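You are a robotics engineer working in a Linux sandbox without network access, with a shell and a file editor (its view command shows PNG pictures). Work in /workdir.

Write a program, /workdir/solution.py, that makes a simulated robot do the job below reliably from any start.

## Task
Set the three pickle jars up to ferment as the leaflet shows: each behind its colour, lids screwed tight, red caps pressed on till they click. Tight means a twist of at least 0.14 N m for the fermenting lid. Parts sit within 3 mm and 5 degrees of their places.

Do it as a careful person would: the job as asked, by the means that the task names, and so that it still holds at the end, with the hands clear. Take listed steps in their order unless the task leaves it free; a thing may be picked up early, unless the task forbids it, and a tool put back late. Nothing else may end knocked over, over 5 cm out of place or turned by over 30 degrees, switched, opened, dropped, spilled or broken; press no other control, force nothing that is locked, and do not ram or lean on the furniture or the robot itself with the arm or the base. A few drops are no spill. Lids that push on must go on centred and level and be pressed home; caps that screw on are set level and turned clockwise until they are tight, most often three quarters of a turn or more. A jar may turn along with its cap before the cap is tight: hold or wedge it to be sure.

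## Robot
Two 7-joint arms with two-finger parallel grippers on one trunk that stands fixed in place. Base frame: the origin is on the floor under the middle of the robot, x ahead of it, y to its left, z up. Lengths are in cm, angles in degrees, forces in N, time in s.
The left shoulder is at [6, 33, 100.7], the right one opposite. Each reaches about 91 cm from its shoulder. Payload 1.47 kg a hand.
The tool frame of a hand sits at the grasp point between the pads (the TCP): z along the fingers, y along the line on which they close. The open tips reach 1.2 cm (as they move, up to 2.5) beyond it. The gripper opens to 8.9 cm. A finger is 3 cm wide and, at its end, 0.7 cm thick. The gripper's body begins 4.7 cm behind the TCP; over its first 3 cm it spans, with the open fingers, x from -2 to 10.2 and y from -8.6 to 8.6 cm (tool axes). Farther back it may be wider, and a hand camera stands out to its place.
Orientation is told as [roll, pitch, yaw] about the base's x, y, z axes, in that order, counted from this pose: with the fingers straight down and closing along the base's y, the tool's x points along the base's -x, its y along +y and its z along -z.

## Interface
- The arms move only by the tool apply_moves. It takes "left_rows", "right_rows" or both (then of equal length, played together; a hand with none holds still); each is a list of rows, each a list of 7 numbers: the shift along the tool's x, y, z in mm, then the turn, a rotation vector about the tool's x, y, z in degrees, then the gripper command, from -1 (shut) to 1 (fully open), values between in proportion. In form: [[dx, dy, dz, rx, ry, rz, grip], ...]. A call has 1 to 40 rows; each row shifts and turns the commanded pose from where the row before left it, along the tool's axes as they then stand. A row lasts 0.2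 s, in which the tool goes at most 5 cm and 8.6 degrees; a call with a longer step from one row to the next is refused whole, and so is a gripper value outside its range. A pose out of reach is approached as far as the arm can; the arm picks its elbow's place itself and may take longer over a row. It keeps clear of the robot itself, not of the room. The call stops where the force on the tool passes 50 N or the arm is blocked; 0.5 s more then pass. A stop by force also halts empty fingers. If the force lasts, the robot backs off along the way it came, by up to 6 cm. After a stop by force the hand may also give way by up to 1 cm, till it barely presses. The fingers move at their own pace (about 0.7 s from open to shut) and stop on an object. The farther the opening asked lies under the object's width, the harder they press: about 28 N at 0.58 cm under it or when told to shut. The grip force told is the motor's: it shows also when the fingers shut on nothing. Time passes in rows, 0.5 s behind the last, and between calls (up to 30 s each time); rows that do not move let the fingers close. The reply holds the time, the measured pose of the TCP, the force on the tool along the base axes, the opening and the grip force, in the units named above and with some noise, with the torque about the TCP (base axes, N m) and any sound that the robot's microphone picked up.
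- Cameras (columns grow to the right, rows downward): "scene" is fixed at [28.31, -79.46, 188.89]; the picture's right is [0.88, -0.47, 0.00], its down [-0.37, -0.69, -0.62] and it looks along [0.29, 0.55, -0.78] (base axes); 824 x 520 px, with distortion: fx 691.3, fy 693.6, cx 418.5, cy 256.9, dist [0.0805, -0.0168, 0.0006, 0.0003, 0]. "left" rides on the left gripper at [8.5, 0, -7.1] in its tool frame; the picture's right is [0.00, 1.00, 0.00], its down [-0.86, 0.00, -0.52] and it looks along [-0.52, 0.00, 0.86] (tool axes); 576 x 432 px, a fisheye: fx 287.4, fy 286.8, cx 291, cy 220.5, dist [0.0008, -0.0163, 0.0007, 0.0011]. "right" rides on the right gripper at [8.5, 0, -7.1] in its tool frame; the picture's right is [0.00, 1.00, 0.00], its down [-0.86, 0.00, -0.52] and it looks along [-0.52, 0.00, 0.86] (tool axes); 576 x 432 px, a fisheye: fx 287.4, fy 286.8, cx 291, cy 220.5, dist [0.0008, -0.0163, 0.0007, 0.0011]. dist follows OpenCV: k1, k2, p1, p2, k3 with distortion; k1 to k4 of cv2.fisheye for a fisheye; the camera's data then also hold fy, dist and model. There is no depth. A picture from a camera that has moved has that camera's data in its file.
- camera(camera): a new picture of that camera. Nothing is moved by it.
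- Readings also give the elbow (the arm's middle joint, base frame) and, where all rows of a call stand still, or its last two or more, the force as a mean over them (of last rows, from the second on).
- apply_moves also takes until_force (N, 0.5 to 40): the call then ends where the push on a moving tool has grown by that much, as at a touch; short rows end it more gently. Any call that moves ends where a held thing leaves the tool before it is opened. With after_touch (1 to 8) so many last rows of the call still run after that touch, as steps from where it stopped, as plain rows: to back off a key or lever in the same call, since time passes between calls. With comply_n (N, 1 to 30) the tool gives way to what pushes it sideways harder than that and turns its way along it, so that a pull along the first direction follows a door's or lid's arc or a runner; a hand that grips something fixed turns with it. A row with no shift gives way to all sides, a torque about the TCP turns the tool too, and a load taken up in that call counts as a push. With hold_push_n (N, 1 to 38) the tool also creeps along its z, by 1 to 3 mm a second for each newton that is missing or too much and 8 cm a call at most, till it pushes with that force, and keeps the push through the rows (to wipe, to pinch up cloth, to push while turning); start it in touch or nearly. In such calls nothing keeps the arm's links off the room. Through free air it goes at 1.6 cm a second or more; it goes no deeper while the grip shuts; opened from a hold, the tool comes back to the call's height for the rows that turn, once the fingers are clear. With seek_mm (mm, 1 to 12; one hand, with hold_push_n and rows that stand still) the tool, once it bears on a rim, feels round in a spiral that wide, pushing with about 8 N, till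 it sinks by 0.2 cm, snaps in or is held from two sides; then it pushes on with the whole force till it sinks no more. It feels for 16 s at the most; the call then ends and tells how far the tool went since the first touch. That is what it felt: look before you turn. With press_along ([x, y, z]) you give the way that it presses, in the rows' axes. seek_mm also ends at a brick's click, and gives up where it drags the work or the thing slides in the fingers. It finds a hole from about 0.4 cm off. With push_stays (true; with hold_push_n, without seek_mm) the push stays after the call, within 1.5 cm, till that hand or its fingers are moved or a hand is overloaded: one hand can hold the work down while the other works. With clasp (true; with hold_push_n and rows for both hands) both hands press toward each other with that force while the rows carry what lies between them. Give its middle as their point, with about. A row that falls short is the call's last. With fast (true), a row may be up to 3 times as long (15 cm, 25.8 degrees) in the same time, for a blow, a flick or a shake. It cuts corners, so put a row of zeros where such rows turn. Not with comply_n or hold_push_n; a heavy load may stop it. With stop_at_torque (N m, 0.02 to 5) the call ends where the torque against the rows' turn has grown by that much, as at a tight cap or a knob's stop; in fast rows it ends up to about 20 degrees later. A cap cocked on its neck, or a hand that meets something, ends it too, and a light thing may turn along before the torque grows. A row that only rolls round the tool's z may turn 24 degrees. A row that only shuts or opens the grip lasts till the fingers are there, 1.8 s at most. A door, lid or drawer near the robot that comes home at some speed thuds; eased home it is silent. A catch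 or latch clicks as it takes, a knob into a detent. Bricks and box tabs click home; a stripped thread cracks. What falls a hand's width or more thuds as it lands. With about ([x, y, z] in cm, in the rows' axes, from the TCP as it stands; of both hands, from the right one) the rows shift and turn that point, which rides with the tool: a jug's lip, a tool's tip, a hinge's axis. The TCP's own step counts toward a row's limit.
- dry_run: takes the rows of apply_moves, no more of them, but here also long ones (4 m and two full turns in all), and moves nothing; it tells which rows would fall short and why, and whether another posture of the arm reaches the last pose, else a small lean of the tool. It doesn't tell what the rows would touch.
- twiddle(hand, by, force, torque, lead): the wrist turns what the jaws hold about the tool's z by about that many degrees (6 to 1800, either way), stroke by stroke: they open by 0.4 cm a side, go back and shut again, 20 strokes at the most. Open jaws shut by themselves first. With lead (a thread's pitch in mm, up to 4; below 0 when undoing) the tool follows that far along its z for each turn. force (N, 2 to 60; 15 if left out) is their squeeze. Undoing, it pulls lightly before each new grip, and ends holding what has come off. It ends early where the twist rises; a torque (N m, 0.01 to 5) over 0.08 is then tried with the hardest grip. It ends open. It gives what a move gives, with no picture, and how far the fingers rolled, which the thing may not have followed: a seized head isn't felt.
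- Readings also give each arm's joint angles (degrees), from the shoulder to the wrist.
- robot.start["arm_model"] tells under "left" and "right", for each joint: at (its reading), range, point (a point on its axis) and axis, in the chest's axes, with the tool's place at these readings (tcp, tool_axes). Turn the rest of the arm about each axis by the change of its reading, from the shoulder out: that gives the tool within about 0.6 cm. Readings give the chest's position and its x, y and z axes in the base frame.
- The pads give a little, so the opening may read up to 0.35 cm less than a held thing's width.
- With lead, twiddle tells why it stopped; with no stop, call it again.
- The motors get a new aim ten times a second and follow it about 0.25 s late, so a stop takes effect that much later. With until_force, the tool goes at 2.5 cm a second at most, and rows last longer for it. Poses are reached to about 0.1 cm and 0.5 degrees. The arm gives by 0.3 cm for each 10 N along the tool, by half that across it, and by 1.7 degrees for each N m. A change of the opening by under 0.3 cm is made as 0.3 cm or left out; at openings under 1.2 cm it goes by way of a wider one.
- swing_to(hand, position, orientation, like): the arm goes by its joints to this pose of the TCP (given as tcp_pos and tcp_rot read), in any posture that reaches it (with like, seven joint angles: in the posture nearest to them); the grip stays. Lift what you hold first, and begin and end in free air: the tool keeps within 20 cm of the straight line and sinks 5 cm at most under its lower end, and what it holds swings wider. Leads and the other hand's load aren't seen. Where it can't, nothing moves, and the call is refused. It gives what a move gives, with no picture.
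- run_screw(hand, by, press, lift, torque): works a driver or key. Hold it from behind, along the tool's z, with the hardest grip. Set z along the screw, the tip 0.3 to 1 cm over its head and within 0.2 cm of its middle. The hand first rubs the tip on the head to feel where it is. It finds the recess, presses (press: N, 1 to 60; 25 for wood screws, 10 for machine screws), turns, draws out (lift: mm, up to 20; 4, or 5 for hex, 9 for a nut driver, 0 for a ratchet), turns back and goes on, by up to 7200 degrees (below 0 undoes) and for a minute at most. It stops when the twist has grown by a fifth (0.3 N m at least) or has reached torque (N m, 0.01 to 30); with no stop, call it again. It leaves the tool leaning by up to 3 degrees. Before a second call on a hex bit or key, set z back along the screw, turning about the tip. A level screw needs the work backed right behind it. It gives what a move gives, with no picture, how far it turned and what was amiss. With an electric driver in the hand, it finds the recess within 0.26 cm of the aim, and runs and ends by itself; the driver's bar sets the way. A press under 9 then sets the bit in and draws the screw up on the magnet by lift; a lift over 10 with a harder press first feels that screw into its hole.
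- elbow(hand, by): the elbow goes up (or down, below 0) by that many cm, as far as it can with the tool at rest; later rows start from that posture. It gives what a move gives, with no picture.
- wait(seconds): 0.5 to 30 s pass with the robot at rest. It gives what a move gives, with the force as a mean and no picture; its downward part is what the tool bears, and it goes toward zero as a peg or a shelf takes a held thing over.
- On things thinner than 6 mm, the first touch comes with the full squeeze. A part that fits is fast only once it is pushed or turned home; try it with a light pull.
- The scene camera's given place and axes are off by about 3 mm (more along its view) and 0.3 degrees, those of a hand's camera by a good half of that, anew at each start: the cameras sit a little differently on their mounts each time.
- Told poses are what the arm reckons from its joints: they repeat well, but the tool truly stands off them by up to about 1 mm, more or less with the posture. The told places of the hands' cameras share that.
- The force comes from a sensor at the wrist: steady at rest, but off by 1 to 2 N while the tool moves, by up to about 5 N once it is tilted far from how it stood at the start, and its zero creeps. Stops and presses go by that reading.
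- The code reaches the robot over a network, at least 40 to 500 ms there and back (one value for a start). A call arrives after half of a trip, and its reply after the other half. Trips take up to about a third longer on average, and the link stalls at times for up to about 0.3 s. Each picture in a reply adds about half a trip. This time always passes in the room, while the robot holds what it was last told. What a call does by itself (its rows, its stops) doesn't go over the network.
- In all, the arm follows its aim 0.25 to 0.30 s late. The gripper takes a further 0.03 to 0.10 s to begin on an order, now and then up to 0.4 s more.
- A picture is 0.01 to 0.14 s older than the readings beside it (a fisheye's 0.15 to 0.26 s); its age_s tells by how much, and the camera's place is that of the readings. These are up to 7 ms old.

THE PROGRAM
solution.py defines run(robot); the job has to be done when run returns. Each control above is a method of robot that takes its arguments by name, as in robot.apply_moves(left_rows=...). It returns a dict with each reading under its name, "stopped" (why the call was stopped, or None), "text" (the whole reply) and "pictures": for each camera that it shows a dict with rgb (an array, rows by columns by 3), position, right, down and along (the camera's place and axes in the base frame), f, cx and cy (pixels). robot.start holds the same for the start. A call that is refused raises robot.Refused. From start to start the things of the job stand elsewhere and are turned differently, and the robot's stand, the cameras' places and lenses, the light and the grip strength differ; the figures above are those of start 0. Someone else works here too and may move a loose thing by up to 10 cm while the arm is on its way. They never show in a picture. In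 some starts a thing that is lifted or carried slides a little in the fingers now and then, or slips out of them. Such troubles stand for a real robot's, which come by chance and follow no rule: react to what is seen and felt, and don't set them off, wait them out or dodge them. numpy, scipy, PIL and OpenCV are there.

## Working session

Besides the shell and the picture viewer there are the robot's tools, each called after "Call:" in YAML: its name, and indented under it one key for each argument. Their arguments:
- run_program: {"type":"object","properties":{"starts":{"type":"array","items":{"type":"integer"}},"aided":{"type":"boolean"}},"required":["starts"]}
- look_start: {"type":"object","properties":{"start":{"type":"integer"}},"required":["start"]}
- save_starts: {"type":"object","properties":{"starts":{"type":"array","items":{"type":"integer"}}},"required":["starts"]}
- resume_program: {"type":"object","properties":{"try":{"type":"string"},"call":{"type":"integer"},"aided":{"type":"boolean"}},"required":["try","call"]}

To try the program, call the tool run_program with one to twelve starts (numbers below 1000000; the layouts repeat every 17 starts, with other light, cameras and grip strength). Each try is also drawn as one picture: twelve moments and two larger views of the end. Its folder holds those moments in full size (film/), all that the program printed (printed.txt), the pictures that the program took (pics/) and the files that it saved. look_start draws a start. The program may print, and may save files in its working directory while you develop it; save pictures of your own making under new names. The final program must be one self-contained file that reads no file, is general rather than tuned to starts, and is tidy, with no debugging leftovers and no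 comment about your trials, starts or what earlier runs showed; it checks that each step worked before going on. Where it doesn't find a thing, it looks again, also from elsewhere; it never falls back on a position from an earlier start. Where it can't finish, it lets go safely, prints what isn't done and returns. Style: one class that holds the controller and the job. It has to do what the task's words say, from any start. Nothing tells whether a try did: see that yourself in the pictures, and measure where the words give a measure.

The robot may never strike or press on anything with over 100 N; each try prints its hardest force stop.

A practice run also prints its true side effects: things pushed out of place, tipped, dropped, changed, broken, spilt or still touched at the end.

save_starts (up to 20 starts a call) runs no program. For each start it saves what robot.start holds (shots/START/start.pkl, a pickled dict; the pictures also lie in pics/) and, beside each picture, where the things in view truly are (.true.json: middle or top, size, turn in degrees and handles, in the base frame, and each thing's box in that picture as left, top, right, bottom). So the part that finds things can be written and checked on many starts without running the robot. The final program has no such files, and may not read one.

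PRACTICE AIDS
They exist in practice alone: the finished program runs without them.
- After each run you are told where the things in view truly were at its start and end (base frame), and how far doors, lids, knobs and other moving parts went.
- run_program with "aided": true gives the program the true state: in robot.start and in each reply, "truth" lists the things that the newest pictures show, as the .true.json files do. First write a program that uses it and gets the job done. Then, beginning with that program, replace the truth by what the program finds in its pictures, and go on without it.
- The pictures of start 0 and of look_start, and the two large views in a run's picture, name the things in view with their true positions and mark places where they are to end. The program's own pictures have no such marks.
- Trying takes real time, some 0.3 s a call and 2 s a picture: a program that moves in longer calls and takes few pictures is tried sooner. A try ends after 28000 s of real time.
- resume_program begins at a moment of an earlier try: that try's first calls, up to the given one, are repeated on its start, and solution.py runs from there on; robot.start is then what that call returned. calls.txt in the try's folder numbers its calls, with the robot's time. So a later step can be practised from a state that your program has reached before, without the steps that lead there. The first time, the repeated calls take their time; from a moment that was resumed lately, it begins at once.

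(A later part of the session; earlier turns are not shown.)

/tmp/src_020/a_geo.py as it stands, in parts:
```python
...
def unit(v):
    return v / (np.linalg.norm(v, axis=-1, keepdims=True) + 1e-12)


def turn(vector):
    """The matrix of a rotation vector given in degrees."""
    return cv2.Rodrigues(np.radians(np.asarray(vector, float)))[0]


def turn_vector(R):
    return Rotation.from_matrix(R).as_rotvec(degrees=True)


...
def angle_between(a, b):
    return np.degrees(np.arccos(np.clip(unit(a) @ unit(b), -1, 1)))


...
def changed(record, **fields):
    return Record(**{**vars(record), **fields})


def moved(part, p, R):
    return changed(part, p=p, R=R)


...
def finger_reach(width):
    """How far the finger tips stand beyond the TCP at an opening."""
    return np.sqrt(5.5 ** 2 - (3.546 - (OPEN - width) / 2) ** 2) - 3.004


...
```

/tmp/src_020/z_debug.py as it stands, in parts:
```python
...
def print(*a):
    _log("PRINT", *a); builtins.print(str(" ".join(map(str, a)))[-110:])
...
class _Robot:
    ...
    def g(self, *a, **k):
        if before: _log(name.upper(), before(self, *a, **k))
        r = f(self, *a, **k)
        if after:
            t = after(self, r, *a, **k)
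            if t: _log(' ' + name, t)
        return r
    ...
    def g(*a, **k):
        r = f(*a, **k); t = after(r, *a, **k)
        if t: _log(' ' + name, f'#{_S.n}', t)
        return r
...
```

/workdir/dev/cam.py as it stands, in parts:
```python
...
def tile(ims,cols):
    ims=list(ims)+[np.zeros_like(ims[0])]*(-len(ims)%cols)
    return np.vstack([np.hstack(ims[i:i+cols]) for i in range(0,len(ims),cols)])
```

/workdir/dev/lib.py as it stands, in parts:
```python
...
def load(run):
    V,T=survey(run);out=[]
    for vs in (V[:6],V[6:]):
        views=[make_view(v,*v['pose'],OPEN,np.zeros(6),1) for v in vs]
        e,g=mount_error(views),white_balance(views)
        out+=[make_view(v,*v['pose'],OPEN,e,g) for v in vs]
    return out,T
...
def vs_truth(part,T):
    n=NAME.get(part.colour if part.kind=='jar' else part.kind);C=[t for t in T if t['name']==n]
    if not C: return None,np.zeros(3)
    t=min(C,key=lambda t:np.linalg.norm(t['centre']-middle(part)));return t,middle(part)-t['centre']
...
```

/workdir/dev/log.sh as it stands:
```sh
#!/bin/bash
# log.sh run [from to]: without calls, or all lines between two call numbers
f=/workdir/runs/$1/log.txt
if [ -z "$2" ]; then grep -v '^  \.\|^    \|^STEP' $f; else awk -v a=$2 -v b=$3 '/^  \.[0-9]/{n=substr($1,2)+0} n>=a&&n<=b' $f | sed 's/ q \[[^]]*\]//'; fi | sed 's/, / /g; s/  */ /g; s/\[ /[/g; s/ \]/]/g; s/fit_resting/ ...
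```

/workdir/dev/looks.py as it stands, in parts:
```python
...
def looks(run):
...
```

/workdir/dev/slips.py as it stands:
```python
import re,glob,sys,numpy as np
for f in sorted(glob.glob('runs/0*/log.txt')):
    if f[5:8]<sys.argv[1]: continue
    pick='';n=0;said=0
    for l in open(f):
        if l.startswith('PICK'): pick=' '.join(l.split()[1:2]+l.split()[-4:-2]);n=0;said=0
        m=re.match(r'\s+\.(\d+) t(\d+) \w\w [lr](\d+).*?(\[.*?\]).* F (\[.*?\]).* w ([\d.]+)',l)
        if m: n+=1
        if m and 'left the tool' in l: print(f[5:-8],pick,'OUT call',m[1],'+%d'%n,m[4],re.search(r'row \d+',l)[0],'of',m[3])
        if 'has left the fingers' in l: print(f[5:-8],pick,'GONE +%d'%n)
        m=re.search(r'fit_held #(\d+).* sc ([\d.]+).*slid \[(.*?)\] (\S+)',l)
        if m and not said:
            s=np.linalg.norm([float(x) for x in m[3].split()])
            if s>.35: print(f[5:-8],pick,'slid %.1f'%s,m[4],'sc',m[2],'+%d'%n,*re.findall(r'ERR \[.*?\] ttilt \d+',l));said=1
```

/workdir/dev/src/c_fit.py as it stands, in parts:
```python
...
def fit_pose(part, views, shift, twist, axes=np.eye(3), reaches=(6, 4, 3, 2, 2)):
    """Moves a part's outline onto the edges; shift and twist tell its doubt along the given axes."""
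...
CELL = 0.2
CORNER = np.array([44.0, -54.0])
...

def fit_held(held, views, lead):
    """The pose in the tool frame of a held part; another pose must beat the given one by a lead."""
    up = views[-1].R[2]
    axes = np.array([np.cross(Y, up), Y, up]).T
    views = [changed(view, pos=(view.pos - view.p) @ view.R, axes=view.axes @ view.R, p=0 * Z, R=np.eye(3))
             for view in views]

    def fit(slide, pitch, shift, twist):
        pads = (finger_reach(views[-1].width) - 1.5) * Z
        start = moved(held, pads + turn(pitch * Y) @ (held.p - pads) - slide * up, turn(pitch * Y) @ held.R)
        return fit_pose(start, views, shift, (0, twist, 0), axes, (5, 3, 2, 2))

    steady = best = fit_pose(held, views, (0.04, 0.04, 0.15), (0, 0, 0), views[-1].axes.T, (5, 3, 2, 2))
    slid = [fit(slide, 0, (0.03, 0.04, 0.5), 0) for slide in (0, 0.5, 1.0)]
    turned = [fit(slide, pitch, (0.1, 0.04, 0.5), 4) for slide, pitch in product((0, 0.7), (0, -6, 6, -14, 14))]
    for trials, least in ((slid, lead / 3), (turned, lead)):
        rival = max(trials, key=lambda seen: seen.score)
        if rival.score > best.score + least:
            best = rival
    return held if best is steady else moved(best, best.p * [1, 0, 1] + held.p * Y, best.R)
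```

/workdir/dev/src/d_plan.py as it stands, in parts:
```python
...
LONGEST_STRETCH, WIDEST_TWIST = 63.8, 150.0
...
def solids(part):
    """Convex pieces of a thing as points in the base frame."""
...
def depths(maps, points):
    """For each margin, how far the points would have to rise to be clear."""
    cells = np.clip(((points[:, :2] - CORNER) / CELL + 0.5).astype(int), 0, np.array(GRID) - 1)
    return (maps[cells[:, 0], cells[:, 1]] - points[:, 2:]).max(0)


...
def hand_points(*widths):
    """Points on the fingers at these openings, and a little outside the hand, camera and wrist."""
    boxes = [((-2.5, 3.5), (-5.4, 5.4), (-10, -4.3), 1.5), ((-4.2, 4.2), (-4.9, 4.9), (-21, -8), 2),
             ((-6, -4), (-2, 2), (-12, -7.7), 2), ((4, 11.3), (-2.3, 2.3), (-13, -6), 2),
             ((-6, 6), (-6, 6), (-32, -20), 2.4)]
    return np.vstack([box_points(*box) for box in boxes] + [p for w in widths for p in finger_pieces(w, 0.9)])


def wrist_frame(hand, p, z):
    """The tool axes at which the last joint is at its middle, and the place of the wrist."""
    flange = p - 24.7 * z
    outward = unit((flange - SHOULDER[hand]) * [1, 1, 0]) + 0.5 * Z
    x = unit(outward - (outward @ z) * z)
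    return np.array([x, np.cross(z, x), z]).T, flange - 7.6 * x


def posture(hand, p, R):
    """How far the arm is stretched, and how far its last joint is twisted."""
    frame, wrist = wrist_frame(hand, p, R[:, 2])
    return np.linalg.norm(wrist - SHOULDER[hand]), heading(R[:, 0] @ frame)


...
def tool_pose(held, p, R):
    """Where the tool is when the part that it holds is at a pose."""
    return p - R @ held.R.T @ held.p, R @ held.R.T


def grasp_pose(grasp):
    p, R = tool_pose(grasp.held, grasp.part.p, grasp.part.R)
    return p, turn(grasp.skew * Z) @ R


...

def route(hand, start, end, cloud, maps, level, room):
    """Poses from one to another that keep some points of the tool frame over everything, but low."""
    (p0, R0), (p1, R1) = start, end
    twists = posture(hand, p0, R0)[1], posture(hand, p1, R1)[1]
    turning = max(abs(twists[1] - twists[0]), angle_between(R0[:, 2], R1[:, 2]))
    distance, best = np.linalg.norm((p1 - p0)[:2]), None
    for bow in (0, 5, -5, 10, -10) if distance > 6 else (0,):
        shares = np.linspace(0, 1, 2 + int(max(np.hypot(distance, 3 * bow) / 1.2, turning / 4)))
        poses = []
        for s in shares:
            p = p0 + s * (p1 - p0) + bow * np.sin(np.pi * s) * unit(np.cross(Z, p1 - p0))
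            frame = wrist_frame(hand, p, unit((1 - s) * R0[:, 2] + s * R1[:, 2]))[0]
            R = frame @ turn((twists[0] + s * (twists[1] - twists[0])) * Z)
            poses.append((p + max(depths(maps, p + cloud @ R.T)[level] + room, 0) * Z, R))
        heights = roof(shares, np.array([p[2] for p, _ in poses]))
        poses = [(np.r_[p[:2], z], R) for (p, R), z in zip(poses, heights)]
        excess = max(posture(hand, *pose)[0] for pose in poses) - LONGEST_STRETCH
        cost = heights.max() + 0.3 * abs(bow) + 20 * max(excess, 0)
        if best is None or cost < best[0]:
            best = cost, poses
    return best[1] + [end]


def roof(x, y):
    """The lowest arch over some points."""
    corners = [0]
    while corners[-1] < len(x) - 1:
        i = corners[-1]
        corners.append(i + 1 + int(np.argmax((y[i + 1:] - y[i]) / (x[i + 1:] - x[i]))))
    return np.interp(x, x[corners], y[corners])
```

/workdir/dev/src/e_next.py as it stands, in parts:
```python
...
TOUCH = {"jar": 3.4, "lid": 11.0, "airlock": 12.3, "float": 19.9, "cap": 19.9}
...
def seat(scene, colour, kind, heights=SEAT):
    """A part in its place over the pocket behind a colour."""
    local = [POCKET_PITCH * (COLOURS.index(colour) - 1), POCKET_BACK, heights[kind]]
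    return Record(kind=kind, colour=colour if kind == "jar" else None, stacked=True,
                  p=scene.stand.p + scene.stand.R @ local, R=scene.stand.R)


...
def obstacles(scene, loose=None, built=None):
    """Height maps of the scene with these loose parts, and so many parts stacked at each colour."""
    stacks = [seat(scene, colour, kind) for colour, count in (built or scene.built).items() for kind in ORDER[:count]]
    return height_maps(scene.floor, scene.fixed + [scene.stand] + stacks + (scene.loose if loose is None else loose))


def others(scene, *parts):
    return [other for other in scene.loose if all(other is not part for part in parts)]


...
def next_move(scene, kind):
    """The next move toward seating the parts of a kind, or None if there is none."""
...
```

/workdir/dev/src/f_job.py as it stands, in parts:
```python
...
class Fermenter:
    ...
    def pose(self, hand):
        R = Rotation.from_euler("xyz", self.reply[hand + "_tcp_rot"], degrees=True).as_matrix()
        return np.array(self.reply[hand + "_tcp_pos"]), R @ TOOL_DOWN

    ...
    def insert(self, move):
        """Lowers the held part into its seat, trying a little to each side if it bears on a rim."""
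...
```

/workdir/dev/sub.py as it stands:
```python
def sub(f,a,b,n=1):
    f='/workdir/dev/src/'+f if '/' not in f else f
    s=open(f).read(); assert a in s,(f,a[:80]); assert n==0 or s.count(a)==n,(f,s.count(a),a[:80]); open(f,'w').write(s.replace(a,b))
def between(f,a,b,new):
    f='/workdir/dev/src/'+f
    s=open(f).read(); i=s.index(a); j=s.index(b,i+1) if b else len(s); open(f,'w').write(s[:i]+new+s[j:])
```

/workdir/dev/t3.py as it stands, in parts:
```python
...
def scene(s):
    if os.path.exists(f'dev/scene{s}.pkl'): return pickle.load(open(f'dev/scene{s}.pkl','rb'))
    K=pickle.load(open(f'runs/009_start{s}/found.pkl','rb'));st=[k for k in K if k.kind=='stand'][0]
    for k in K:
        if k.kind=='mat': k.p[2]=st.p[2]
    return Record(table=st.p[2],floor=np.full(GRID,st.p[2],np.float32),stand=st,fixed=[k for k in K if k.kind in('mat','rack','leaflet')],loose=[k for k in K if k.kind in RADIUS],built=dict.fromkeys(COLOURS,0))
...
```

```bash
cd /workdir; python3 dev/slips.py 010 | cut -c1-150; grep -n "left the tool" runs/025_start204/log.txt | cut -c1-250; W=200 dev/log.sh 025_start204 95 135 | grep -v "^ [a-z]* \[" | head -60
```

```text
011_start12 greenjar lean 24 slid 1.2 -12.9 sc 0.33 +6 ERR [ 0.07  0.28 -2.16] ttilt 72
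013_start12 cap lean 16 slid 0.4 -0.7 sc 0.80 +7 ERR [-0.23 -0.   -0.4 ] ttilt 0
013_start13 cap lean 24 slid 0.4 -0.7 sc 0.81 +7 ERR [-0.09 -0.08 -0.39] ttilt 0
013_start13 cap lean 32 slid 0.4 -3.3 sc 0.70 +8 ERR [-0.06  0.02 -0.46] ttilt 0
013_start4 greenjar lean 32 slid 0.6 2.8 sc 0.52 +5 ERR [ 0.02  0.01 -0.37] ttilt 2
013_start4 float lean 24 slid 0.4 1.5 sc 0.63 +6 ERR [-0.08 -0.05 -0.51] ttilt 0
013_start4 cap lean 8 slid 0.4 0.2 sc 0.83 +6 ERR [-0.24 -0.01 -0.39] ttilt 0
014_start15 airlock lean 28 slid 0.4 -2.4 sc 0.49 +8 ERR [-0.29  0.04 -0.34] ttilt 0
014_start2 orangejar lean 16 slid 0.4 0.4 sc 0.61 +6 ERR [ 0.11 -0.03  0.03] ttilt 1
014_start2 float lean 34 slid 0.5 -6.0 sc 0.55 +8 ERR [-0.17 -0.13 -0.22] ttilt 0
014_start7 greenjar lean 0 slid 0.5 1.0 sc 0.65 +5 ERR [-0.04 -0.14  0.05] ttilt 0
014_start8 airlock lean 126 slid 0.4 -0.2 sc 0.68 +8 ERR [-0.03 -0.07 -0.44] ttilt 90
014_start9 airlock lean 28 slid 0.5 -2.5 sc 0.47 +6 ERR [-0.26 -0.26 -0.42] ttilt 0
015_start1 cap lean 8 slid 1.0 -0.0 sc 0.84 +8 ERR [0.03 0.06 0.04] ttilt 3
015_start7 airlock lean 92 slid 0.4 -2.8 sc 0.73 +7 ERR [-0.08  0.08  0.16] ttilt 90
016_start104 airlock lean 68 OUT call 36 +6 [55.5 16.1 85.5] row 21 of 21
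016_start108 float lean 44 slid 0.7 -0.0 sc 0.35 +9 ERR [ 0.01  0.05 -0.51] ttilt 0
016_start110 cap lean 8 OUT call 431 +9 [61.86 -4.7  83.99] row 7 of 31
016_start115 orangejar lean 16 slid 0.5 0.0 sc 0.65 +5 ERR [-0.08 -0.05 -0.01] ttilt 2
020_start115 cap lean 32 OUT call 447 +7 [ 63.31 -16.38  85.65] row 9 of 28
020_start115 cap lean 24 OUT call 490 +6 [ 63.66 -13.15  84.81] row 6 of 24
020_start128 purplejar lean 16 slid 0.5 1.9 sc 0.62 +5 ERR [ 0.07 -0.02  0.02] ttilt 2
025_start204 orangejar lean 32 OUT call 120 +5 [75.32 31.47 93.81] row 10 of 27
025_start205 float lean 24 slid 0.4 3.6 sc 0.69 +5
025_start206 float lean 34 slid 0.4 7.3 sc 0.47 +9
025_start208 purplejar lean 16 slid 1.1 0.0 sc 0.20 +10
025_start209 cap lean 32 slid 0.4 -5.9 sc 0.79 +7
025_start210 purplejar lean 8 GONE +5
025_start210 purplejar lean 8 OUT call 58 +7 [65.85 26.11 89.85] row 4 of 32
025_start210 orangejar lean 0 slid 0.6 5.6 sc 0.59 +6
025_start210 orangejar lean 24 slid 0.9 7.5 sc 0.54 +9
025_start212 float lean 34 slid 0.4 -7.6 sc 0.50 +9
156:  .120 t292 ap l27 [75.32 31.47 93.81] [-0.2, 32.1, 178.4] F [0.5, 0.2, -1.0] T [-0.03, -0.03, 0.0] w 4.86 q [-6, 26, 9, 100, -9, 22, 6] in row 10 (left hand): the held thing left the tool; the commanded pose is now the measured  
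157:PRINT Trouble: the left hand was stopped on its way: stopped in row 10 (left hand): the held thing left the tool; the commanded pose is now the measured one
 .96 t253 ap l1 [69.91 22.1 82.83] [.0 24.0 -179.6] F [.9 -.4 -.5] T [-.03 -.03 -.03] w 5.81 
LINE_UP purple
 .97 t256 ap l13 [76.6 10.28 87.49] [-.2 23.9 174.9] F [.5 .6 -4.1] T [-.08 .02 -.03] w 5.81 
 .98 t257 ap l2 [76.57 10.16 87.73] [-.2 23.9 174.9] F [.6 .5 -4.1] T [-.07 .04 -.02] w 5.81 
 fh #99 purplejar [76.6 10.17 84.91] sc .61 tilt .2 slid [. . .] .0
 fw #99 stand [78. 1.74 75.6] sc .89 moved [-.03 -.06 -.02]
 .100 t260 ap l8 [79.92 9.77 86.19] [.2 24.0 175.1] F [.7 .1 -4.1] T [-.02 .05 .01] w 5.81 
 fh #101 purplejar [79.95 9.76 83.37] sc .61 tilt .2 slid [. . .] .0
 fw #101 stand [78.01 1.74 75.59] sc .89 moved [. -.01 -.01]
 .102 t262 ap l3 [79.97 9.8 85.89] [.2 24.0 175.1] F [.6 .6 -4.0] T [-.07 .04 -.02] w 5.81 
 .103 t263 ap l2 [79.97 9.8 85.9] [.2 24.0 175.1] F [.6 .6 -4.0] T [-.08 .05 -.02] w 5.81 
 .104 t264 ap l2 [79.97 9.79 85.89] [.2 24.0 175.1] F [.3 .4 -4.0] T [-.06 .0 .0] w 5.81 
 .105 t265 ap l2 [79.85 9.85 85.89] [.2 24.0 175.1] F [.4 .4 -4.0] T [-.05 .02 -.01] w 5.81 
 .106 t266 ap l2 [79.84 9.85 85.88] [.2 24.0 175.1] F [.4 .5 -4.1] T [-.06 .01 -.02] w 5.81 
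 .107 t270 ap l18 until=3.0 [79.91 9.81 82.87] [.1 24.0 175.0] F [1.0 .4 -2.6] T [-.05 .01 -.02] w 5.81 in row 18 (left hand): the force on the tool changed by as much as was asked; the commanded 
 lower .56 foot [79.94 9.79 75.05]
 .108 t271 ap l1 [79.92 9.8 82.9] [.1 24.0 175.0] F [.2 .7 -.6] T [-.09 -.02 -.02] w 6.76 
 .109 t273 ap l7 [79.91 9.8 88.76] [.1 24.0 175.0] F [.4 .6 -.4] T [-.08 .02 .0] w 6.76 
 fw #110 purplejar [79.87 9.88 79.89] sc .70 moved [-.08 .08 .]
 .111 t277 ap l13 [64.54 2.82 88.76] [-.2 52.9 156.3] F [-.1 .3 -1.8] T [-.1 -.22 -.01] w 6.76 
 .112 t278 ap l1 [64.55 2.82 88.76] [-.2 52.9 156.3] F [-.1 .4 -1.8] T [-.12 -.22 -.02] w 8.89 
STEP after call 113
PICK orangejar [75.37 39.97 80.12] left lean 32 cost 3.9
 .114 t283 ap l22 [75.29 40. 89.06] [-.1 32.1 179.4] F [.7 .3 -1.0] T [-.03 .0 .0] w 8.89 
 .115 t284 ap l1 [75.29 39.99 89.07] [-.1 32.1 179.4] F [.8 .3 -1.0] T [-.02 .0 .0] w 6.69 
 fr #116 orangejar [75.42 39.94 80.12] sc .73 moved [.06 -.03 -.]
 .117 t288 ap l15 until=6 [75.33 39.94 83.02] [-.1 32.1 -179.6] F [.8 .4 -.5] T [-.05 .05 -.01] w 6.69 
 fr #118 orangejar [75.43 39.92 80.12] sc .69 moved [.01 -.02 -.01]
 .119 t289 ap l1 [75.31 39.91 82.99] [-.1 32.1 -179.6] F [1.4 .0 -.8] T [-.11 .04 .03] w 5.81 
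LINE_UP orange
 .120 t292 ap l27 [75.32 31.47 93.81] [-.2 32.1 178.4] F [.5 .2 -1.0] T [-.03 -.03 .0] w 4.86 in row 10 (left hand): the held thing left the tool; the commanded pose is now the measured 
PRINT Trouble: the left hand was stopped on its way: stopped in row 10 (left hand): the held thing left the tool; the commanded pose is now the measured one
 .121 t293 ap l1 [75.33 31.48 93.81] [-.3 32.1 178.5] F [.5 .8 -1.0] T [-.09 -.04 -.04] w 4.86 {'heard': 'crash'}
 .122 t300 ap l29 [60.92 55.97 103.99] [.1 10.2 -158.2] F [.3 .4 .1] T [-.05 .04 .02] w 4.86 
 .123 t301 sw l0 [61.01 56.03 104.02] [.1 10.2 -158.2] F [-.1 .1 .0] T [-.01 -.03 .02] w 4.86 
 .124 t307 ap l28 [73.84 3.6 103.74] [.2 24.9 157.0] F [-.1 .3 -.9] T [-.07 -.07 .01] w 4.86 
 .125 t308 ap l1 [73.84 3.6 103.74] [.2 24.9 157.0] F [.0 .3 -.7] T [-.05 -.05 .01] w 8.89 
 .127 t315 ap l28 [60.92 55.93 103.97] [-.1 9.9 -158.1] F [.3 .6 -.1] T [-.1 .02 .02] w 8.89 
 .128 t316 sw l0 [61.01 55.98 103.96] [-.1 9.9 -158.1] F [-.1 .4 -.1] T [-.07 -.03 .02] w 8.89 
 .129 t320 ap r15 [76.46 -39.96 96.44] [-.2 19.7 179.8] F [.1 .5 -.1] T [-.05 -.01 -.04] w 8.89 
 .131 t323 ap r13 [76.44 -21.97 96.45] [.2 20.0 180.0] F [.0 .2 .1] T [.0 -.01 -.02] w 8.89 
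 .133 t327 ap r13 [75.41 -3.94 96.4] [.1 19.9 -180.0] F [-.2 .4 .2] T [-.04 -.02 -.03] w 8.89 
 .135 t330 ap r15 [53.35 -4.06 95.93] [-.1 24.9 179.9] F [.0 .3 .1] T [-.02 .0 -.04] w 8.89 
```

```bash
cd /workdir; export OMP_NUM_THREADS=1 OPENBLAS_NUM_THREADS=1; cat dev/t13.py; cat dev/t14.py; timeout 500 python3 dev/t13.py 025 | cut -c1-200
```

```text
# float offsets of every inspection round
import sys,re; sys.path.insert(0,'dev')
from looks import *
from collections import Counter
for run in [os.path.basename(r) for a in sys.argv[1:] for r in sorted(glob.glob('runs/'+a+'*'))]:
    view,L=looks(run);st=sorted(glob.glob(f'runs/{run}/state*.pkl'),key=lambda f:int(re.findall(r'\d+',f)[-1]))[-1];sc=pickle.load(open(st,'rb'))['scene']
    C=Counter(l[2][-1] for l in L if l[1].kind=='cap' and len(l[2])==1 and l[0]=='rest');ns=[n for n in C if C[n]>=3]
    O=[[float_offset(sc,c,vs)[:2]*10 for c in COLOURS] for vs in ([view(a),view(b)] for a,b in zip(ns[::2],ns[1::2]))]
    if O: print(run[9:],' | '.join(' '.join(f"({o[k][0]:.1f},{o[k][1]:.1f})" for i,o in enumerate(O) if i==0 or np.linalg.norm(O[i-1][k])>2.4) for k in range(3)))
# true scores of the fits of held parts
import sys,re; sys.path.insert(0,'dev')
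from looks import *
from multiprocessing import Pool
def one(run):
    view,L=looks(run);out=[]
    for l in L:
        if l[0]=='held':
            v=view(l[2][-1]);f=fit_pose(l[1],[v],(.04,.04,.15),(0,0,0),v.axes.T,(5,3,2,2));out.append((l[1].kind,round(float(f.score),2),run[4:],l[2][-1]))
    return out
R=sum(Pool(2).map(one,[os.path.basename(r) for a in sys.argv[1:] for r in sorted(glob.glob('runs/'+a+'*'))]),[])
for k in ORDER:
    S=sorted(r[1:] for r in R if r[0]==k);print(k,len(S),np.percentile([s[0] for s in S],[5,25,50]),*[f"{a}:{b[5:]}#{c}" for a,b,c in S[:11]])
205 (-0.9,-0.4) | (-1.9,-2.1) (-1.5,-2.3) (-1.5,-2.4) (-1.3,-2.4) (-1.2,-2.5) (-1.3,-2.5) (-1.3,-2.5) (-1.2,-2.4) (-1.1,-2.6) (-0.0,3.2) (0.1,3.1) | (-1.0,0.4)
206 (0.4,1.0) | (0.0,0.6) | (-1.0,0.6)
207 (-0.9,-0.7) | (-0.8,-0.5) | (-0.2,0.1)
208 (-2.0,-0.7) | (1.7,0.7) | (-2.3,0.7)
209 (-0.7,1.0) | (-0.7,-0.1) | (-2.1,-0.9)
211 (-0.1,-0.2) | (-1.0,1.4) | (0.3,-0.7)
212 (-2.0,0.0) | (1.1,0.7) | (0.2,1.6)
213 (-0.5,0.3) | (-1.4,2.3) (-2.2,2.4) (-2.5,2.6) (-2.4,2.5) (-2.7,2.1) (2.2,-1.0) (2.3,-0.7) | (0.5,-2.5) (0.3,-2.3) (0.4,-2.4) (0.2,-1.8)
214 (-0.1,0.1) | (-1.0,0.6) | (0.9,-0.6)
215 (-0.1,0.3) | (-0.4,1.1) | (1.1,-0.0)
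```

```bash
cd /workdir; cat > /tmp/e1.py <<'EOF'
import sys; sys.path.insert(0,'dev')
from sub import *
between('c_fit.py','def fit_held(',None,'''def fit_held(held, views, lead):
    """The pose in the tool frame of a held part; another pose must beat the given one by a lead."""
    up = views[-1].R[2]
    axes = np.array([np.cross(Y, up), Y, up]).T
    views = [changed(view, pos=(view.pos - view.p) @ view.R, axes=view.axes @ view.R, p=0 * Z, R=np.eye(3))
             for view in views]

    def fits(slides, pitches, shift, twist, reaches=(5, 3, 2, 2)):
        pads = (finger_reach(views[-1].width) - 1.5) * Z
        for slide, pitch in product(slides, pitches):
            start = moved(held, pads + turn(pitch * Y) @ (held.p - pads) - slide * up, turn(pitch * Y) @ held.R)
            yield fit_pose(start, views, shift, twist, axes, reaches)

    steady = best = fit_pose(held, views, (0.04, 0.04, 0.15), (0, 0, 0), views[-1].axes.T, (5, 3, 2, 2))
    slid = fits((0, 0.5, 1.0), (0,), (0.03, 0.04, 0.5), (0, 0, 0))
    turned = fits((0, 0.7), (0, -6, 6, -14, 14), (0.1, 0.04, 0.5), (0, 4, 0))
    askew = fits((0, 0.7, 1.4, 2.1, 2.8), (0, -8, 8), (0.4, 0.04, 0.5), (4, 4, 2), (8, 5, 3, 2, 2))
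    for trials, least, enough in ((slid, lead / 3, 1.0), (turned, lead, 1.0), (askew, 0.17, 0.42)):
        rival = max(trials, key=lambda seen: seen.score) if best.score < enough else best
        if rival.score > best.score + least:
            best = rival
    if best is steady:
        return changed(held, score=steady.score)
    return moved(best, best.p * [1, 0, 1] + held.p * Y, best.R)
''')
EOF
python3 /tmp/e1.py; cat dev/looks.py; cat > dev/t15.py <<'EOF'
import sys,re; sys.path.insert(0,'dev')
from looks import *
import time
for run,ns in (('025_start208',None),('020_start128',[40]),('016_start104',[466]),('020_start120',[42]),('025_start210',None),('016_start108',None)):
    view,L=looks(run)
    for l in L:
        if l[0]=='held' and (l[2][-1] in ns if ns else l[1].kind==('float' if '108' in run else 'jar')):
            v=view(l[2][-1]);t=time.time();r=fit_held(l[3],[v],.1)
            w=moved(r,v.p+v.R@r.p,v.R@r.R)
            print(run,l[2],r.kind,'%.2f'%r.score,(r.p-l[3].p)@v.R.T,turn_vector(r.R@l[3].R.T),'%.1fs'%(time.time()-t),vs_truth(w,l[4])[1] if l[4] else '')
EOF
export OMP_NUM_THREADS=1 OPENBLAS_NUM_THREADS=1; python3 dev/t15.py
```

```text
# looks.py size zoom cols run n1 n2 ... : overlays of the fits made on pictures n
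import sys; sys.path.insert(0,'dev')
from lib import *
def looks(run):
    shots,L=pickle.load(open(f'runs/{run}/looks.pkl','rb'))
    files=sorted([f for f in glob.glob(f'runs/{run}/pics/*.png') if '/000_' not in f],key=lambda f:int(os.path.basename(f).split('_')[0]))
    calls=[int(l.split()[0]) for l in open(f'runs/{run}/calls.txt') if l.split()[-1]=='camera']
    def view(n):
        pic,*a=shots[n];f=files[pic['k']-max(s[0]['k'] for s in shots.values())-1] if 'k' in pic else files[calls.index(n)]
        assert pic['hand'] in f
        pic=dict(pic,rgb=cv2.imread(f)[...,::-1]);v=make_view(pic,*a);v.n=n;return v
    return view,L
if __name__=='__main__':
    ims=[];size,zoom,cols=int(sys.argv[1]),float(sys.argv[2]),int(sys.argv[3]);name=None
    for a in sys.argv[4:]:
        if '_' in a: view,L=looks(a);continue
        if not a.isdigit(): name=None if a=='rgb' else a;continue
        n=int(a);v=view(n)
        best={}
        for l in L:
            if l[2][-1]==n and (l[0] not in best or l[1].score>best[l[0]].score): best[l[0]]=l[1]
        P=list(best.values())
        im=draw(v,P,at=None if P else v.p+v.R@[0,0,3],size=size,zoom=zoom,name=name);cv2.putText(im,a,(4,16),0,.6,(255,255,0),2);ims.append(im)
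    cv2.imwrite('dev/a.png',tile(ims,cols))
025_start208 [53] jar 0.53 [ 1.   -0.   -1.72] [ 1.85  4.95 -5.81] 0.3s 
025_start208 [58] jar 0.51 [ 0.24 -0.   -1.68] [-0.41 -2.36 -6.96] 0.3s 
025_start208 [65] jar 0.57 [ 0.35  0.06 -1.72] [ 0.35 -1.37 -6.56] 0.3s 
025_start208 [72] jar 0.54 [ 0.35  0.06 -1.65] [ 0.21 -1.35 -6.57] 0.3s 
025_start208 [79] jar 0.55 [ 0.24  0.04 -1.71] [-0.13 -2.32 -6.77] 0.3s 
025_start208 [86] jar 0.54 [ 0.24  0.04 -1.64] [-0.16 -2.35 -6.71] 0.4s 
025_start208 [176] jar 0.60 [0. 0. 0.] [0. 0. 0.] 0.1s 
025_start208 [178] jar 0.56 [0. 0. 0.] [0. 0. 0.] 0.1s 
025_start208 [196] jar 0.54 [0. 0. 0.] [0. 0. 0.] 0.1s 
025_start208 [198] jar 0.52 [0. 0. 0.] [0. 0. 0.] 0.1s 
025_start208 [218] jar 0.49 [0. 0. 0.] [0. 0. 0.] 0.1s 
025_start208 [220] jar 0.52 [0. 0. 0.] [0. 0. 0.] 0.1s 
020_start128 [40] jar 0.64 [ 0.   -0.28 -0.4 ] [0.  2.4 0. ] 0.2s [-0.04 -0.02  0.05]
016_start104 [466] float 0.25 [0. 0. 0.] [0. 0. 0.] 0.2s [-0.05 -0.05  0.05]
020_start120 [42] airlock 0.04 [0. 0. 0.] [0. 0. 0.] 0.4s [-1.58  0.46 -0.08]
025_start210 [39] jar 0.60 [0. 0. 0.] [0. 0. 0.] 0.1s 
025_start210 [41] jar 0.59 [0. 0. 0.] [0. 0. 0.] 0.1s 
025_start210 [169] jar 0.65 [0. 0. 0.] [0. 0. 0.] 0.1s 
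025_start210 [174] jar 0.69 [0. 0. 0.] [0. 0. 0.] 0.2s 
025_start210 [289] jar 0.59 [ 0.03  0.61 -0.06] [-0.    5.55  0.  ] 0.2s 
025_start210 [295] jar 0.68 [ 0.54  0.31 -0.13] [-0.    6.64  0.  ] 0.2s 
025_start210 [415] jar 0.54 [ 0.01  0.85 -0.17] [ 0.    7.45 -0.  ] 0.2s 
025_start210 [421] jar 0.64 [ 0.62  0.63 -0.28] [0.  7.8 0. ] 0.2s 
016_start108 [387] float 0.64 [0. 0. 0.] [0. 0. 0.] 0.1s [0.   0.05 0.05]
016_start108 [389] float 0.68 [0. 0. 0.] [0. 0. 0.] 0.1s [0.05 0.04 0.06]
016_start108 [407] float 0.62 [0. 0. 0.] [0. 0. 0.] 0.1s [-0.08 -0.05  0.04]
016_start108 [409] float 0.69 [0. 0. 0.] [0. 0. 0.] 0.1s [-0.04 -0.05  0.1 ]
016_start108 [430] float 0.35 [ 0.01  0.01 -0.68] [ 0. -0.  0.] 0.1s [ 0.01  0.05 -0.51]
016_start108 [432] float 0.51 [-0.   -0.   -0.51] [0. 0. 0.] 0.1s [-0.03 -0.02 -0.32]
```

```bash
cd /workdir; cat > /tmp/e1.py <<'EOF'
import sys; sys.path.insert(0,'dev')
from sub import *
sub('c_fit.py','''    up = views[-1].R[2]
''','''    up, pads = views[-1].R[2], (finger_reach(views[-1].width) - 1.5) * Z
''')
sub('c_fit.py','''        pads = (finger_reach(views[-1].width) - 1.5) * Z
''','')
sub('c_fit.py','(0.4, 0.04, 0.5), (4, 4, 2)','(0.4, 0.3, 0.5), (4, 4, 2)')
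sub('c_fit.py','''    return moved(best, best.p * [1, 0, 1] + held.p * Y, best.R)
''','''    between = best.p + (pads - best.p) @ best.R[:, 2] * best.R[:, 2]
    return moved(best, best.p - between * Y, best.R)
''')
between('d_plan.py','def route(','def roof(','''def tracks(start, end, detours):
    """Chains of places from one pose to another: straight, bowed, and with steps out between neighbours."""
    (p0, R0), (p1, R1) = start, end
    yield np.array([p0, p1])
    if np.linalg.norm((p1 - p0)[:2]) > 6:
        bulge = np.outer(np.sin(np.linspace(0, np.pi, 9)), unit(np.cross(Z, p1 - p0)))
        for bow in (5, -5, 10, -10):
            yield np.linspace(p0, p1, 9) + bow * bulge
        for out, back in product(detours, repeat=2):
            yield np.array([p0, p0 + out * np.cross(Z, R0[:, 1]), p1 + back * np.cross(Z, R1[:, 1]), p1])


def route(hand, start, end, cloud, maps, style):
    """Poses from one to another that keep some points of the tool frame over everything, but low."""
    axes, twists = (start[1][:, 2], end[1][:, 2]), (posture(hand, *start)[1], posture(hand, *end)[1])
    turning, routes = max(abs(twists[1] - twists[0]), angle_between(*axes)), []
    for track in tracks(start, end, style.detours):
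        marks = np.r_[0, np.cumsum(np.linalg.norm(np.diff(track[:, :2], axis=0), axis=1) + 1e-3)]
        shares, poses = np.linspace(0, 1, 2 + int(max(marks[-1] / 1.2, turning / 4))), []
        for s in shares:
            p = np.array([np.interp(s * marks[-1], marks, column) for column in track.T])
            frame = wrist_frame(hand, p, unit((1 - s) * axes[0] + s * axes[1]))[0]
            R = frame @ turn(((1 - s) * twists[0] + s * twists[1]) * Z)
            poses.append((p + max(depths(maps, p + cloud @ R.T)[style.margin] + style.room, 0) * Z, R))
        heights = roof(shares, np.array([p[2] for p, _ in poses]))
        poses = [(np.r_[p[:2], z], R) for (p, R), z in zip(poses, heights)]
        excess = max(posture(hand, *pose)[0] for pose in poses) - LONGEST_STRETCH
        routes.append((heights.max() + style.haste * marks[-1] + 20 * max(excess, 0), poses))
    return min(routes, key=lambda pair: pair[0])[1] + [end]


''')
sub('d_plan.py','''def tracks(''','''# ---------------------------------------------------------------- ways through the air

# Which margin a hand keeps, its room below, its detours, and what a cm of way costs beside a cm of height.
EMPTY = Record(margin=3, room=1.4, detours=(), haste=0.5)
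LOADED = Record(margin=2, room=0.9, detours=(), haste=0.5)
WITH_JAR = Record(margin=1, room=0.9, detours=(0, -4, -7.2, -10, 7.2), haste=0.1)


def tracks(''')
EOF
python3 /tmp/e1.py; export OMP_NUM_THREADS=1 OPENBLAS_NUM_THREADS=1; python3 dev/t15.py | head -4; ls dev/scene*.pkl; cat > dev/t16.py <<'EOF'
# jar routes drawn from above
import sys,time; sys.path.insert(0,'dev')
import lib; from lib import *
from t3 import scene
from multiprocessing import Pool
def one(s):
    sc=pickle.load(open(f'runs/{s}/scene.pkl','rb')) if '_' in s else scene(s)
    o=s;im=None
    for n in range(30):
        if min(sc.built.values())>0: break
        m=next_move(sc,'jar');p=m.grasp.part;g=m.grasp
        if p.kind=='jar' and im is None:
            im=cv2.cvtColor(np.uint8(np.clip((obstacles(sc)[...,0]-sc.table)*18+30,0,255)),cv2.COLOR_GRAY2BGR)
        sc.loose=others(sc,p)
        if p.kind=='jar':
            goal=seat(sc,m.colour,'jar',TOUCH).p+Z if m.colour else m.p+4*Z
            cloud=np.vstack([hand_points(5.8),*solids(g.held)]);t=time.time()
            P=route(g.hand,grasp_pose(g),tool_pose(g.held,goal,m.R),cloud,obstacles(sc),WITH_JAR)
            F=np.array([q+R@g.held.p for q,R in P])
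            o+=f" {p.colour[0]}{g.hand[0]}{g.lean} h {F[0,2]-sc.table:.1f}/{F[:,2].max()-sc.table:.1f} L{np.linalg.norm(np.diff(F,axis=0),axis=1).sum():.0f} s{max(posture(g.hand,*q)[0] for q in P):.0f} {time.time()-t:.1f}s;"
            cv2.polylines(im,[np.int32((F[:,1::-1]-CORNER[::-1])/CELL)],False,{'purple':(255,0,255),'orange':(0,140,255),'green':(0,255,0)}[p.colour],2)
        if m.colour: sc.built[m.colour]+=1
        else: q=moved(p,m.p,m.R);q.settled=True;sc.loose.append(q)
    return o,cv2.resize(im[240:20:-1,::-1],None,fx=.6,fy=.6,interpolation=cv2.INTER_AREA)
if __name__=='__main__':
    R=Pool(2).map(one,sys.argv[1:])
    for o,_ in R: print(o)
    cv2.imwrite('dev/a.png',tile([r[1] for r in R],3))
EOF
timeout 560 python3 dev/t16.py $(seq 0 16)
```

```text
025_start208 [53] jar 0.59 [ 0.9   0.23 -1.67] [ 2.81  3.41 -4.97] 0.4s 
025_start208 [58] jar 0.57 [ 0.11  0.19 -1.74] [ 2.88 -3.34 -5.07] 0.4s 
025_start208 [65] jar 0.65 [ 0.03  0.16 -1.75] [ 2.72 -4.1  -5.14] 0.4s 
025_start208 [72] jar 0.62 [-0.05  0.22 -1.68] [ 3.2  -4.73 -4.93] 0.4s 
dev/scene12.pkl
dev/scene13.pklmultiprocessing.pool.RemoteTraceback: 
"""
Traceback (most recent call last):
  File "/workdir/dev/t16.py", line 7, in one
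    sc=pickle.load(open(f'runs/{s}/scene.pkl','rb')) if '_' in s else scene(s)
                                                                      ~~~~~^^^
  File "/workdir/dev/t3.py", line 19, in scene
    K=pickle.load(open(f'runs/009_start{s}/found.pkl','rb'));st=[k for k in K if k.kind=='stand'][0]
                  ~~~~^^^^^^^^^^^^^^^^^^^^^^^^^^^^^^^^^^^^^
FileNotFoundError: [Errno 2] No such file or directory: 'runs/009_start15/found.pkl'
"""

The above exception was the direct cause of the following exception:

Traceback (most recent call last):
  File "/workdir/dev/t16.py", line 26, in <module>
    R=Pool(2).map(one,sys.argv[1:])
FileNotFoundError: [Errno 2] No such file or directory: 'runs/009_start15/found.pkl'
```

```bash
cd /workdir; export OMP_NUM_THREADS=1 OPENBLAS_NUM_THREADS=1; python3 - <<'EOF' > dev/layouts.txt
import glob,re
D={}
for f in sorted(glob.glob('runs/*/scene.pkl')):
    r=f.split('/')[1]
    if r[:3] in('016','020','025','014','015'): D[int(r[9:])%17]=r
print(*[D[k] for k in sorted(D)])
EOF
cat dev/layouts.txt; timeout 560 python3 dev/t16.py $(cat dev/layouts.txt)
```

```text
025_start204 025_start205 025_start206 025_start207 025_start208 025_start209 025_start210 025_start211 025_start212 025_start213 025_start214 025_start215 016_start114 020_start115 020_start133 016_start117 016_start118
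025_start204 pl8 h 1.9/4.4 L14 s60 0.4s; ol16 h 1.9/4.7 L53 s59 0.8s; gl24 h 1.9/4.7 L54 s61 0.8s;
025_start205 gl8 h 1.9/4.4 L47 s59 0.8s; pl0 h 1.9/4.4 L11 s60 0.4s; ol8 h 1.9/11.9 L45 s62 0.7s;
025_start206 pl8 h 1.9/4.4 L15 s60 0.2s; ol16 h 1.9/4.7 L54 s60 0.4s; gl16 h 1.9/12.0 L45 s62 0.4s;
025_start207 pl8 h 1.9/4.4 L14 s61 0.5s; ol8 h 1.9/11.9 L51 s62 0.8s; gl24 h 1.9/11.9 L46 s62 0.7s;
025_start208 pl16 h 1.9/4.4 L15 s59 0.4s; ol24 h 1.9/13.2 L55 s63 0.7s; gl32 h 1.9/4.7 L56 s60 0.7s;
025_start209 pl16 h 1.9/4.4 L13 s61 0.3s; ol8 h 1.9/5.0 L53 s63 0.8s; gl8 h 1.9/4.4 L24 s57 0.5s; gl32 h 0.9/10.2 L32 s63 0.5s;
025_start210 gl8 h 1.9/4.7 L44 s59 0.4s; pl8 h 1.9/4.4 L13 s59 0.2s; ol16 h 1.9/11.9 L45 s63 0.4s;
025_start211 gl0 h 1.9/11.9 L47 s62 0.4s; ol16 h 1.9/4.7 L45 s62 0.3s; pl0 h 1.9/4.4 L14 s59 0.3s;
025_start212 pl8 h 1.9/4.4 L12 s59 0.2s; ol0 h 1.9/12.0 L54 s64 0.4s; gl8 h 1.9/4.4 L32 s59 0.3s; gl16 h 0.9/10.3 L30 s61 0.3s;
025_start213 pl16 h 1.9/4.8 L14 s59 0.5s; gl8 h 1.9/10.2 L42 s63 0.7s; ol0 h 1.9/11.9 L45 s62 0.7s;
025_start214 pl8 h 1.9/4.6 L14 s62 0.6s; gl24 h 1.9/4.4 L44 s63 0.7s; ol16 h 1.9/11.9 L45 s63 0.7s;
025_start215 gl8 h 1.9/4.8 L49 s60 0.7s; ol0 h 1.9/4.7 L46 s61 0.7s; pl0 h 1.9/4.4 L14 s60 0.5s;
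016_start114 ol8 h 1.9/4.6 L48 s59 0.4s; gl24 h 1.9/11.9 L52 s62 0.4s; pl8 h 1.9/4.4 L16 s61 0.2s;
020_start115 pl8 h 1.9/4.4 L12 s61 0.2s; ol16 h 1.9/4.7 L50 s58 0.4s; gl16 h 1.9/4.4 L47 s60 0.4s;
020_start133 pl0 h 1.9/4.4 L14 s63 0.4s; ol16 h 1.9/4.7 L52 s58 0.4s; gl16 h 1.9/4.4 L51 s61 0.4s;
016_start117 pl0 h 1.9/4.4 L13 s59 0.7s; ol16 h 1.9/11.9 L52 s61 0.7s; gl42 h 1.9/4.4 L44 s57 0.7s;
016_start118 pl8 h 1.9/4.4 L15 s60 0.2s; gl24 h 1.9/4.4 L40 s64 0.3s; ol8 h 1.9/11.9 L46 s62 0.4s;
```

View /workdir/dev/a.png

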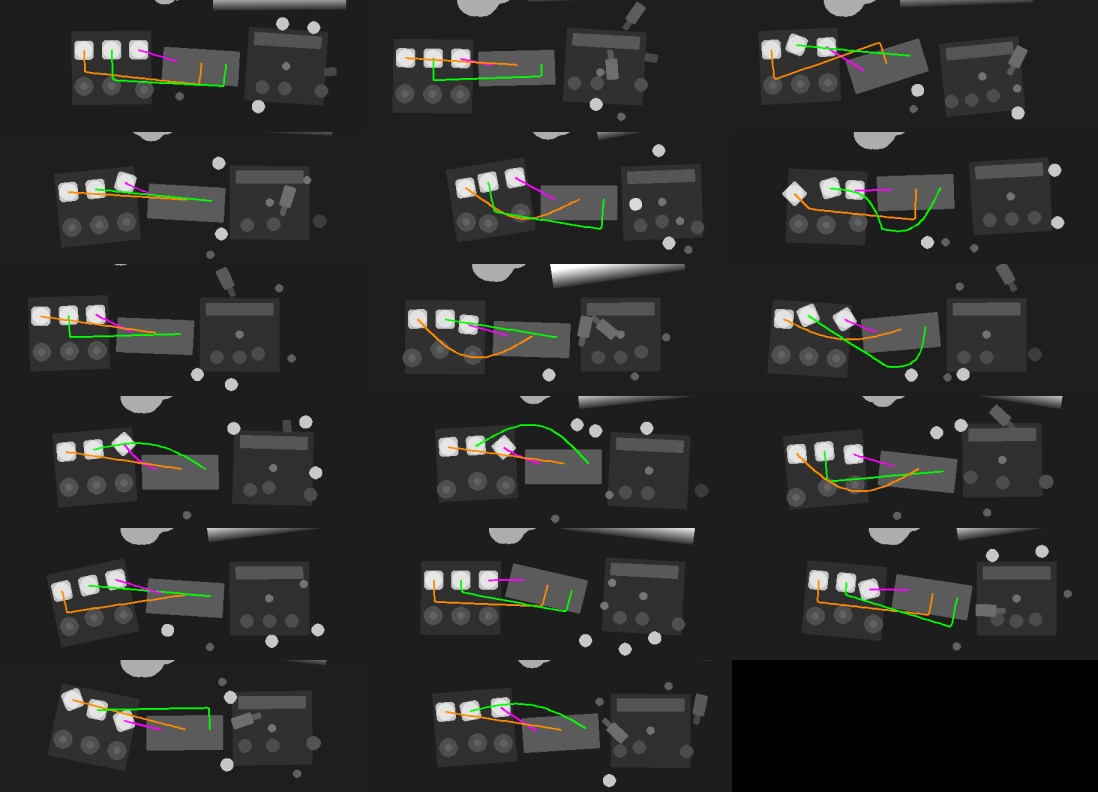

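```bash
cd /workdir; cat > /tmp/e1.py <<'EOF'
import sys; sys.path.insert(0,'dev')
from sub import *
between('d_plan.py','# Which margin a hand keeps','def roof(','''# Which margin a hand keeps, its room below, its detours, and what a step costs beside a cm of height.
EMPTY = Record(margin=3, room=1.4, detours=(), haste=0.4)
LOADED = Record(margin=2, room=0.9, detours=(), haste=0.4)
WITH_JAR = Record(margin=1, room=0.9, detours=(0, -4, -7.5, -11, 4, 7.5), haste=0.1)


def leg(hand, start, end, bow=0):
    """Close steps from one pose to another, bowed to a side, with the last joint twisting evenly."""
    (p0, R0), (p1, R1) = start, end
    twists, poses = (posture(hand, p0, R0)[1], posture(hand, p1, R1)[1]), []
    turning = max(abs(twists[1] - twists[0]), angle_between(R0[:, 2], R1[:, 2]))
    for s in np.linspace(0, 1, 2 + int(max(np.linalg.norm([*(p1 - p0)[:2], 3 * bow]) / 1.2, turning / 4))):
        p = p0 + s * (p1 - p0) + bow * np.sin(np.pi * s) * unit(np.cross(Z, p1 - p0))
        frame = wrist_frame(hand, p, unit((1 - s) * R0[:, 2] + s * R1[:, 2]))[0]
        poses.append((p, frame @ turn(((1 - s) * twists[0] + s * twists[1]) * Z)))
    return poses


def tracks(hand, start, end, detours):
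    """Ways from one pose to another: straight, bowed, and by way of sliding out between neighbours."""
    def slid(pose, by):
        return pose[0] + by * np.cross(Z, pose[1][:, 1]), pose[1]

    yield leg(hand, start, end)
    if np.linalg.norm((end[0] - start[0])[:2]) > 6:
        for bow in (5, -5, 10, -10):
            yield leg(hand, start, end, bow)
        for out, back in product(detours, repeat=2):
            first, last = slid(start, out), slid(end, back)
            yield leg(hand, start, first) + leg(hand, first, last)[1:-1] + leg(hand, last, end)


def route(hand, start, end, cloud, maps, style):
    """Poses from one to another that keep some points of the tool frame over everything, but low."""
    routes = []
    for track in tracks(hand, start, end, style.detours):
        rises = [depths(maps, p + cloud @ R.T)[style.margin] + style.room for p, R in track]
        heights = roof([p[2] for p, _ in track] + np.maximum(rises, 0))
        poses = [(np.r_[p[:2], z], R) for (p, R), z in zip(track, heights)]
        excess = max(posture(hand, *pose)[0] for pose in poses) - LONGEST_STRETCH
        routes.append((heights.max() + style.haste * len(poses) + 20 * max(excess, 0), poses))
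    return min(routes, key=lambda pair: pair[0])[1] + [end]


''')
between('d_plan.py','def roof(',None,'''def roof(heights):
    """The lowest arch over a row of heights."""
    corners = [0]
    while corners[-1] < len(heights) - 1:
        rises = heights[corners[-1] + 1:] - heights[corners[-1]]
        corners.append(corners[-1] + 1 + int(np.argmax(rises / np.arange(1, len(rises) + 1))))
    return np.interp(range(len(heights)), corners, heights[corners])
''')
EOF
python3 /tmp/e1.py; tail -c 200 dev/src/d_plan.py; head -c 200 dev/src/e_next.py; export OMP_NUM_THREADS=1 OPENBLAS_NUM_THREADS=1;timeout 560 python3 dev/t16.py $(cat dev/layouts.txt) | cut -c10-
```

```text
rs[-1] + 1:] - heights[corners[-1]]
        corners.append(corners[-1] + 1 + int(np.argmax(rises / np.arange(1, len(rises) + 1))))
    return np.interp(range(len(heights)), corners, heights[corners])

# ---------------------------------------------------------------- choosing the next move

ORDER = ("jar", "lid", "airlock", "float", "cap")
# Heights of a part's foot over the stand's: at its first 204 pl8 h 1.9/4.4 L14 s60 0.5s; ol16 h 1.9/4.7 L54 s59 0.9s; gl24 h 1.9/4.7 L57 s61 0.9s;
205 gl8 h 1.9/4.7 L48 s59 0.8s; pl0 h 1.9/4.4 L11 s60 0.5s; ol8 h 1.9/11.9 L45 s62 0.9s;
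206 pl8 h 1.9/4.4 L15 s60 0.5s; ol16 h 1.9/4.6 L57 s61 0.9s; gl16 h 1.9/12.0 L45 s62 0.9s;
207 pl8 h 1.9/4.4 L18 s61 0.8s; ol8 h 1.9/11.9 L51 s62 0.9s; gl24 h 1.9/11.9 L46 s62 0.9s;
208 pl16 h 1.9/4.4 L15 s59 0.6s; ol24 h 1.9/13.2 L55 s63 1.0s; gl32 h 1.9/4.7 L59 s60 0.9s;
209 pl16 h 1.9/4.4 L13 s61 0.5s; ol8 h 1.9/4.9 L55 s63 1.1s; gl8 h 1.9/4.7 L22 s57 0.6s; gl32 h 0.9/10.2 L32 s63 0.8s;
210 gl8 h 1.9/4.7 L45 s59 0.9s; pl8 h 1.9/4.4 L13 s59 0.5s; ol16 h 1.9/11.9 L45 s63 0.9s;
211 gl0 h 1.9/11.9 L47 s62 0.9s; ol16 h 1.9/4.7 L45 s62 0.9s; pl0 h 1.9/4.4 L14 s59 0.8s;
212 pl8 h 1.9/4.4 L12 s59 0.6s; ol0 h 1.9/12.0 L54 s64 0.9s; gl8 h 1.9/4.4 L32 s59 0.8s; gl16 h 0.9/10.3 L30 s61 0.8s;
213 pl16 h 1.9/4.6 L16 s62 0.9s; gl8 h 1.9/4.4 L39 s62 0.9s; ol0 h 1.9/11.9 L45 s62 0.8s;
214 pl8 h 1.9/4.5 L18 s62 1.0s; gl24 h 1.9/4.4 L44 s63 0.9s; ol16 h 1.9/11.9 L45 s63 0.9s;
215 gl8 h 1.9/4.7 L50 s60 1.0s; ol0 h 1.9/4.7 L47 s61 1.0s; pl0 h 1.9/4.4 L14 s60 0.7s;
114 ol8 h 1.9/4.6 L48 s59 1.0s; gl24 h 1.9/11.9 L52 s62 0.9s; pl8 h 1.9/4.4 L16 s61 0.6s;
115 pl8 h 1.9/4.4 L12 s61 0.5s; ol16 h 1.9/4.7 L52 s58 0.9s; gl16 h 1.9/4.4 L48 s60 0.9s;
133 pl0 h 1.9/4.4 L14 s63 1.0s; ol16 h 1.9/4.6 L53 s58 0.9s; gl16 h 1.9/4.4 L53 s61 0.9s;
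117 pl0 h 1.9/4.4 L13 s59 1.1s; ol16 h 1.9/10.2 L63 s60 0.9s; gl42 h 1.9/4.4 L45 s58 0.9s;
118 pl8 h 1.9/4.4 L15 s60 0.6s; gl24 h 1.9/4.4 L40 s64 0.9s; ol8 h 1.9/11.9 L46 s62 0.9s;
```

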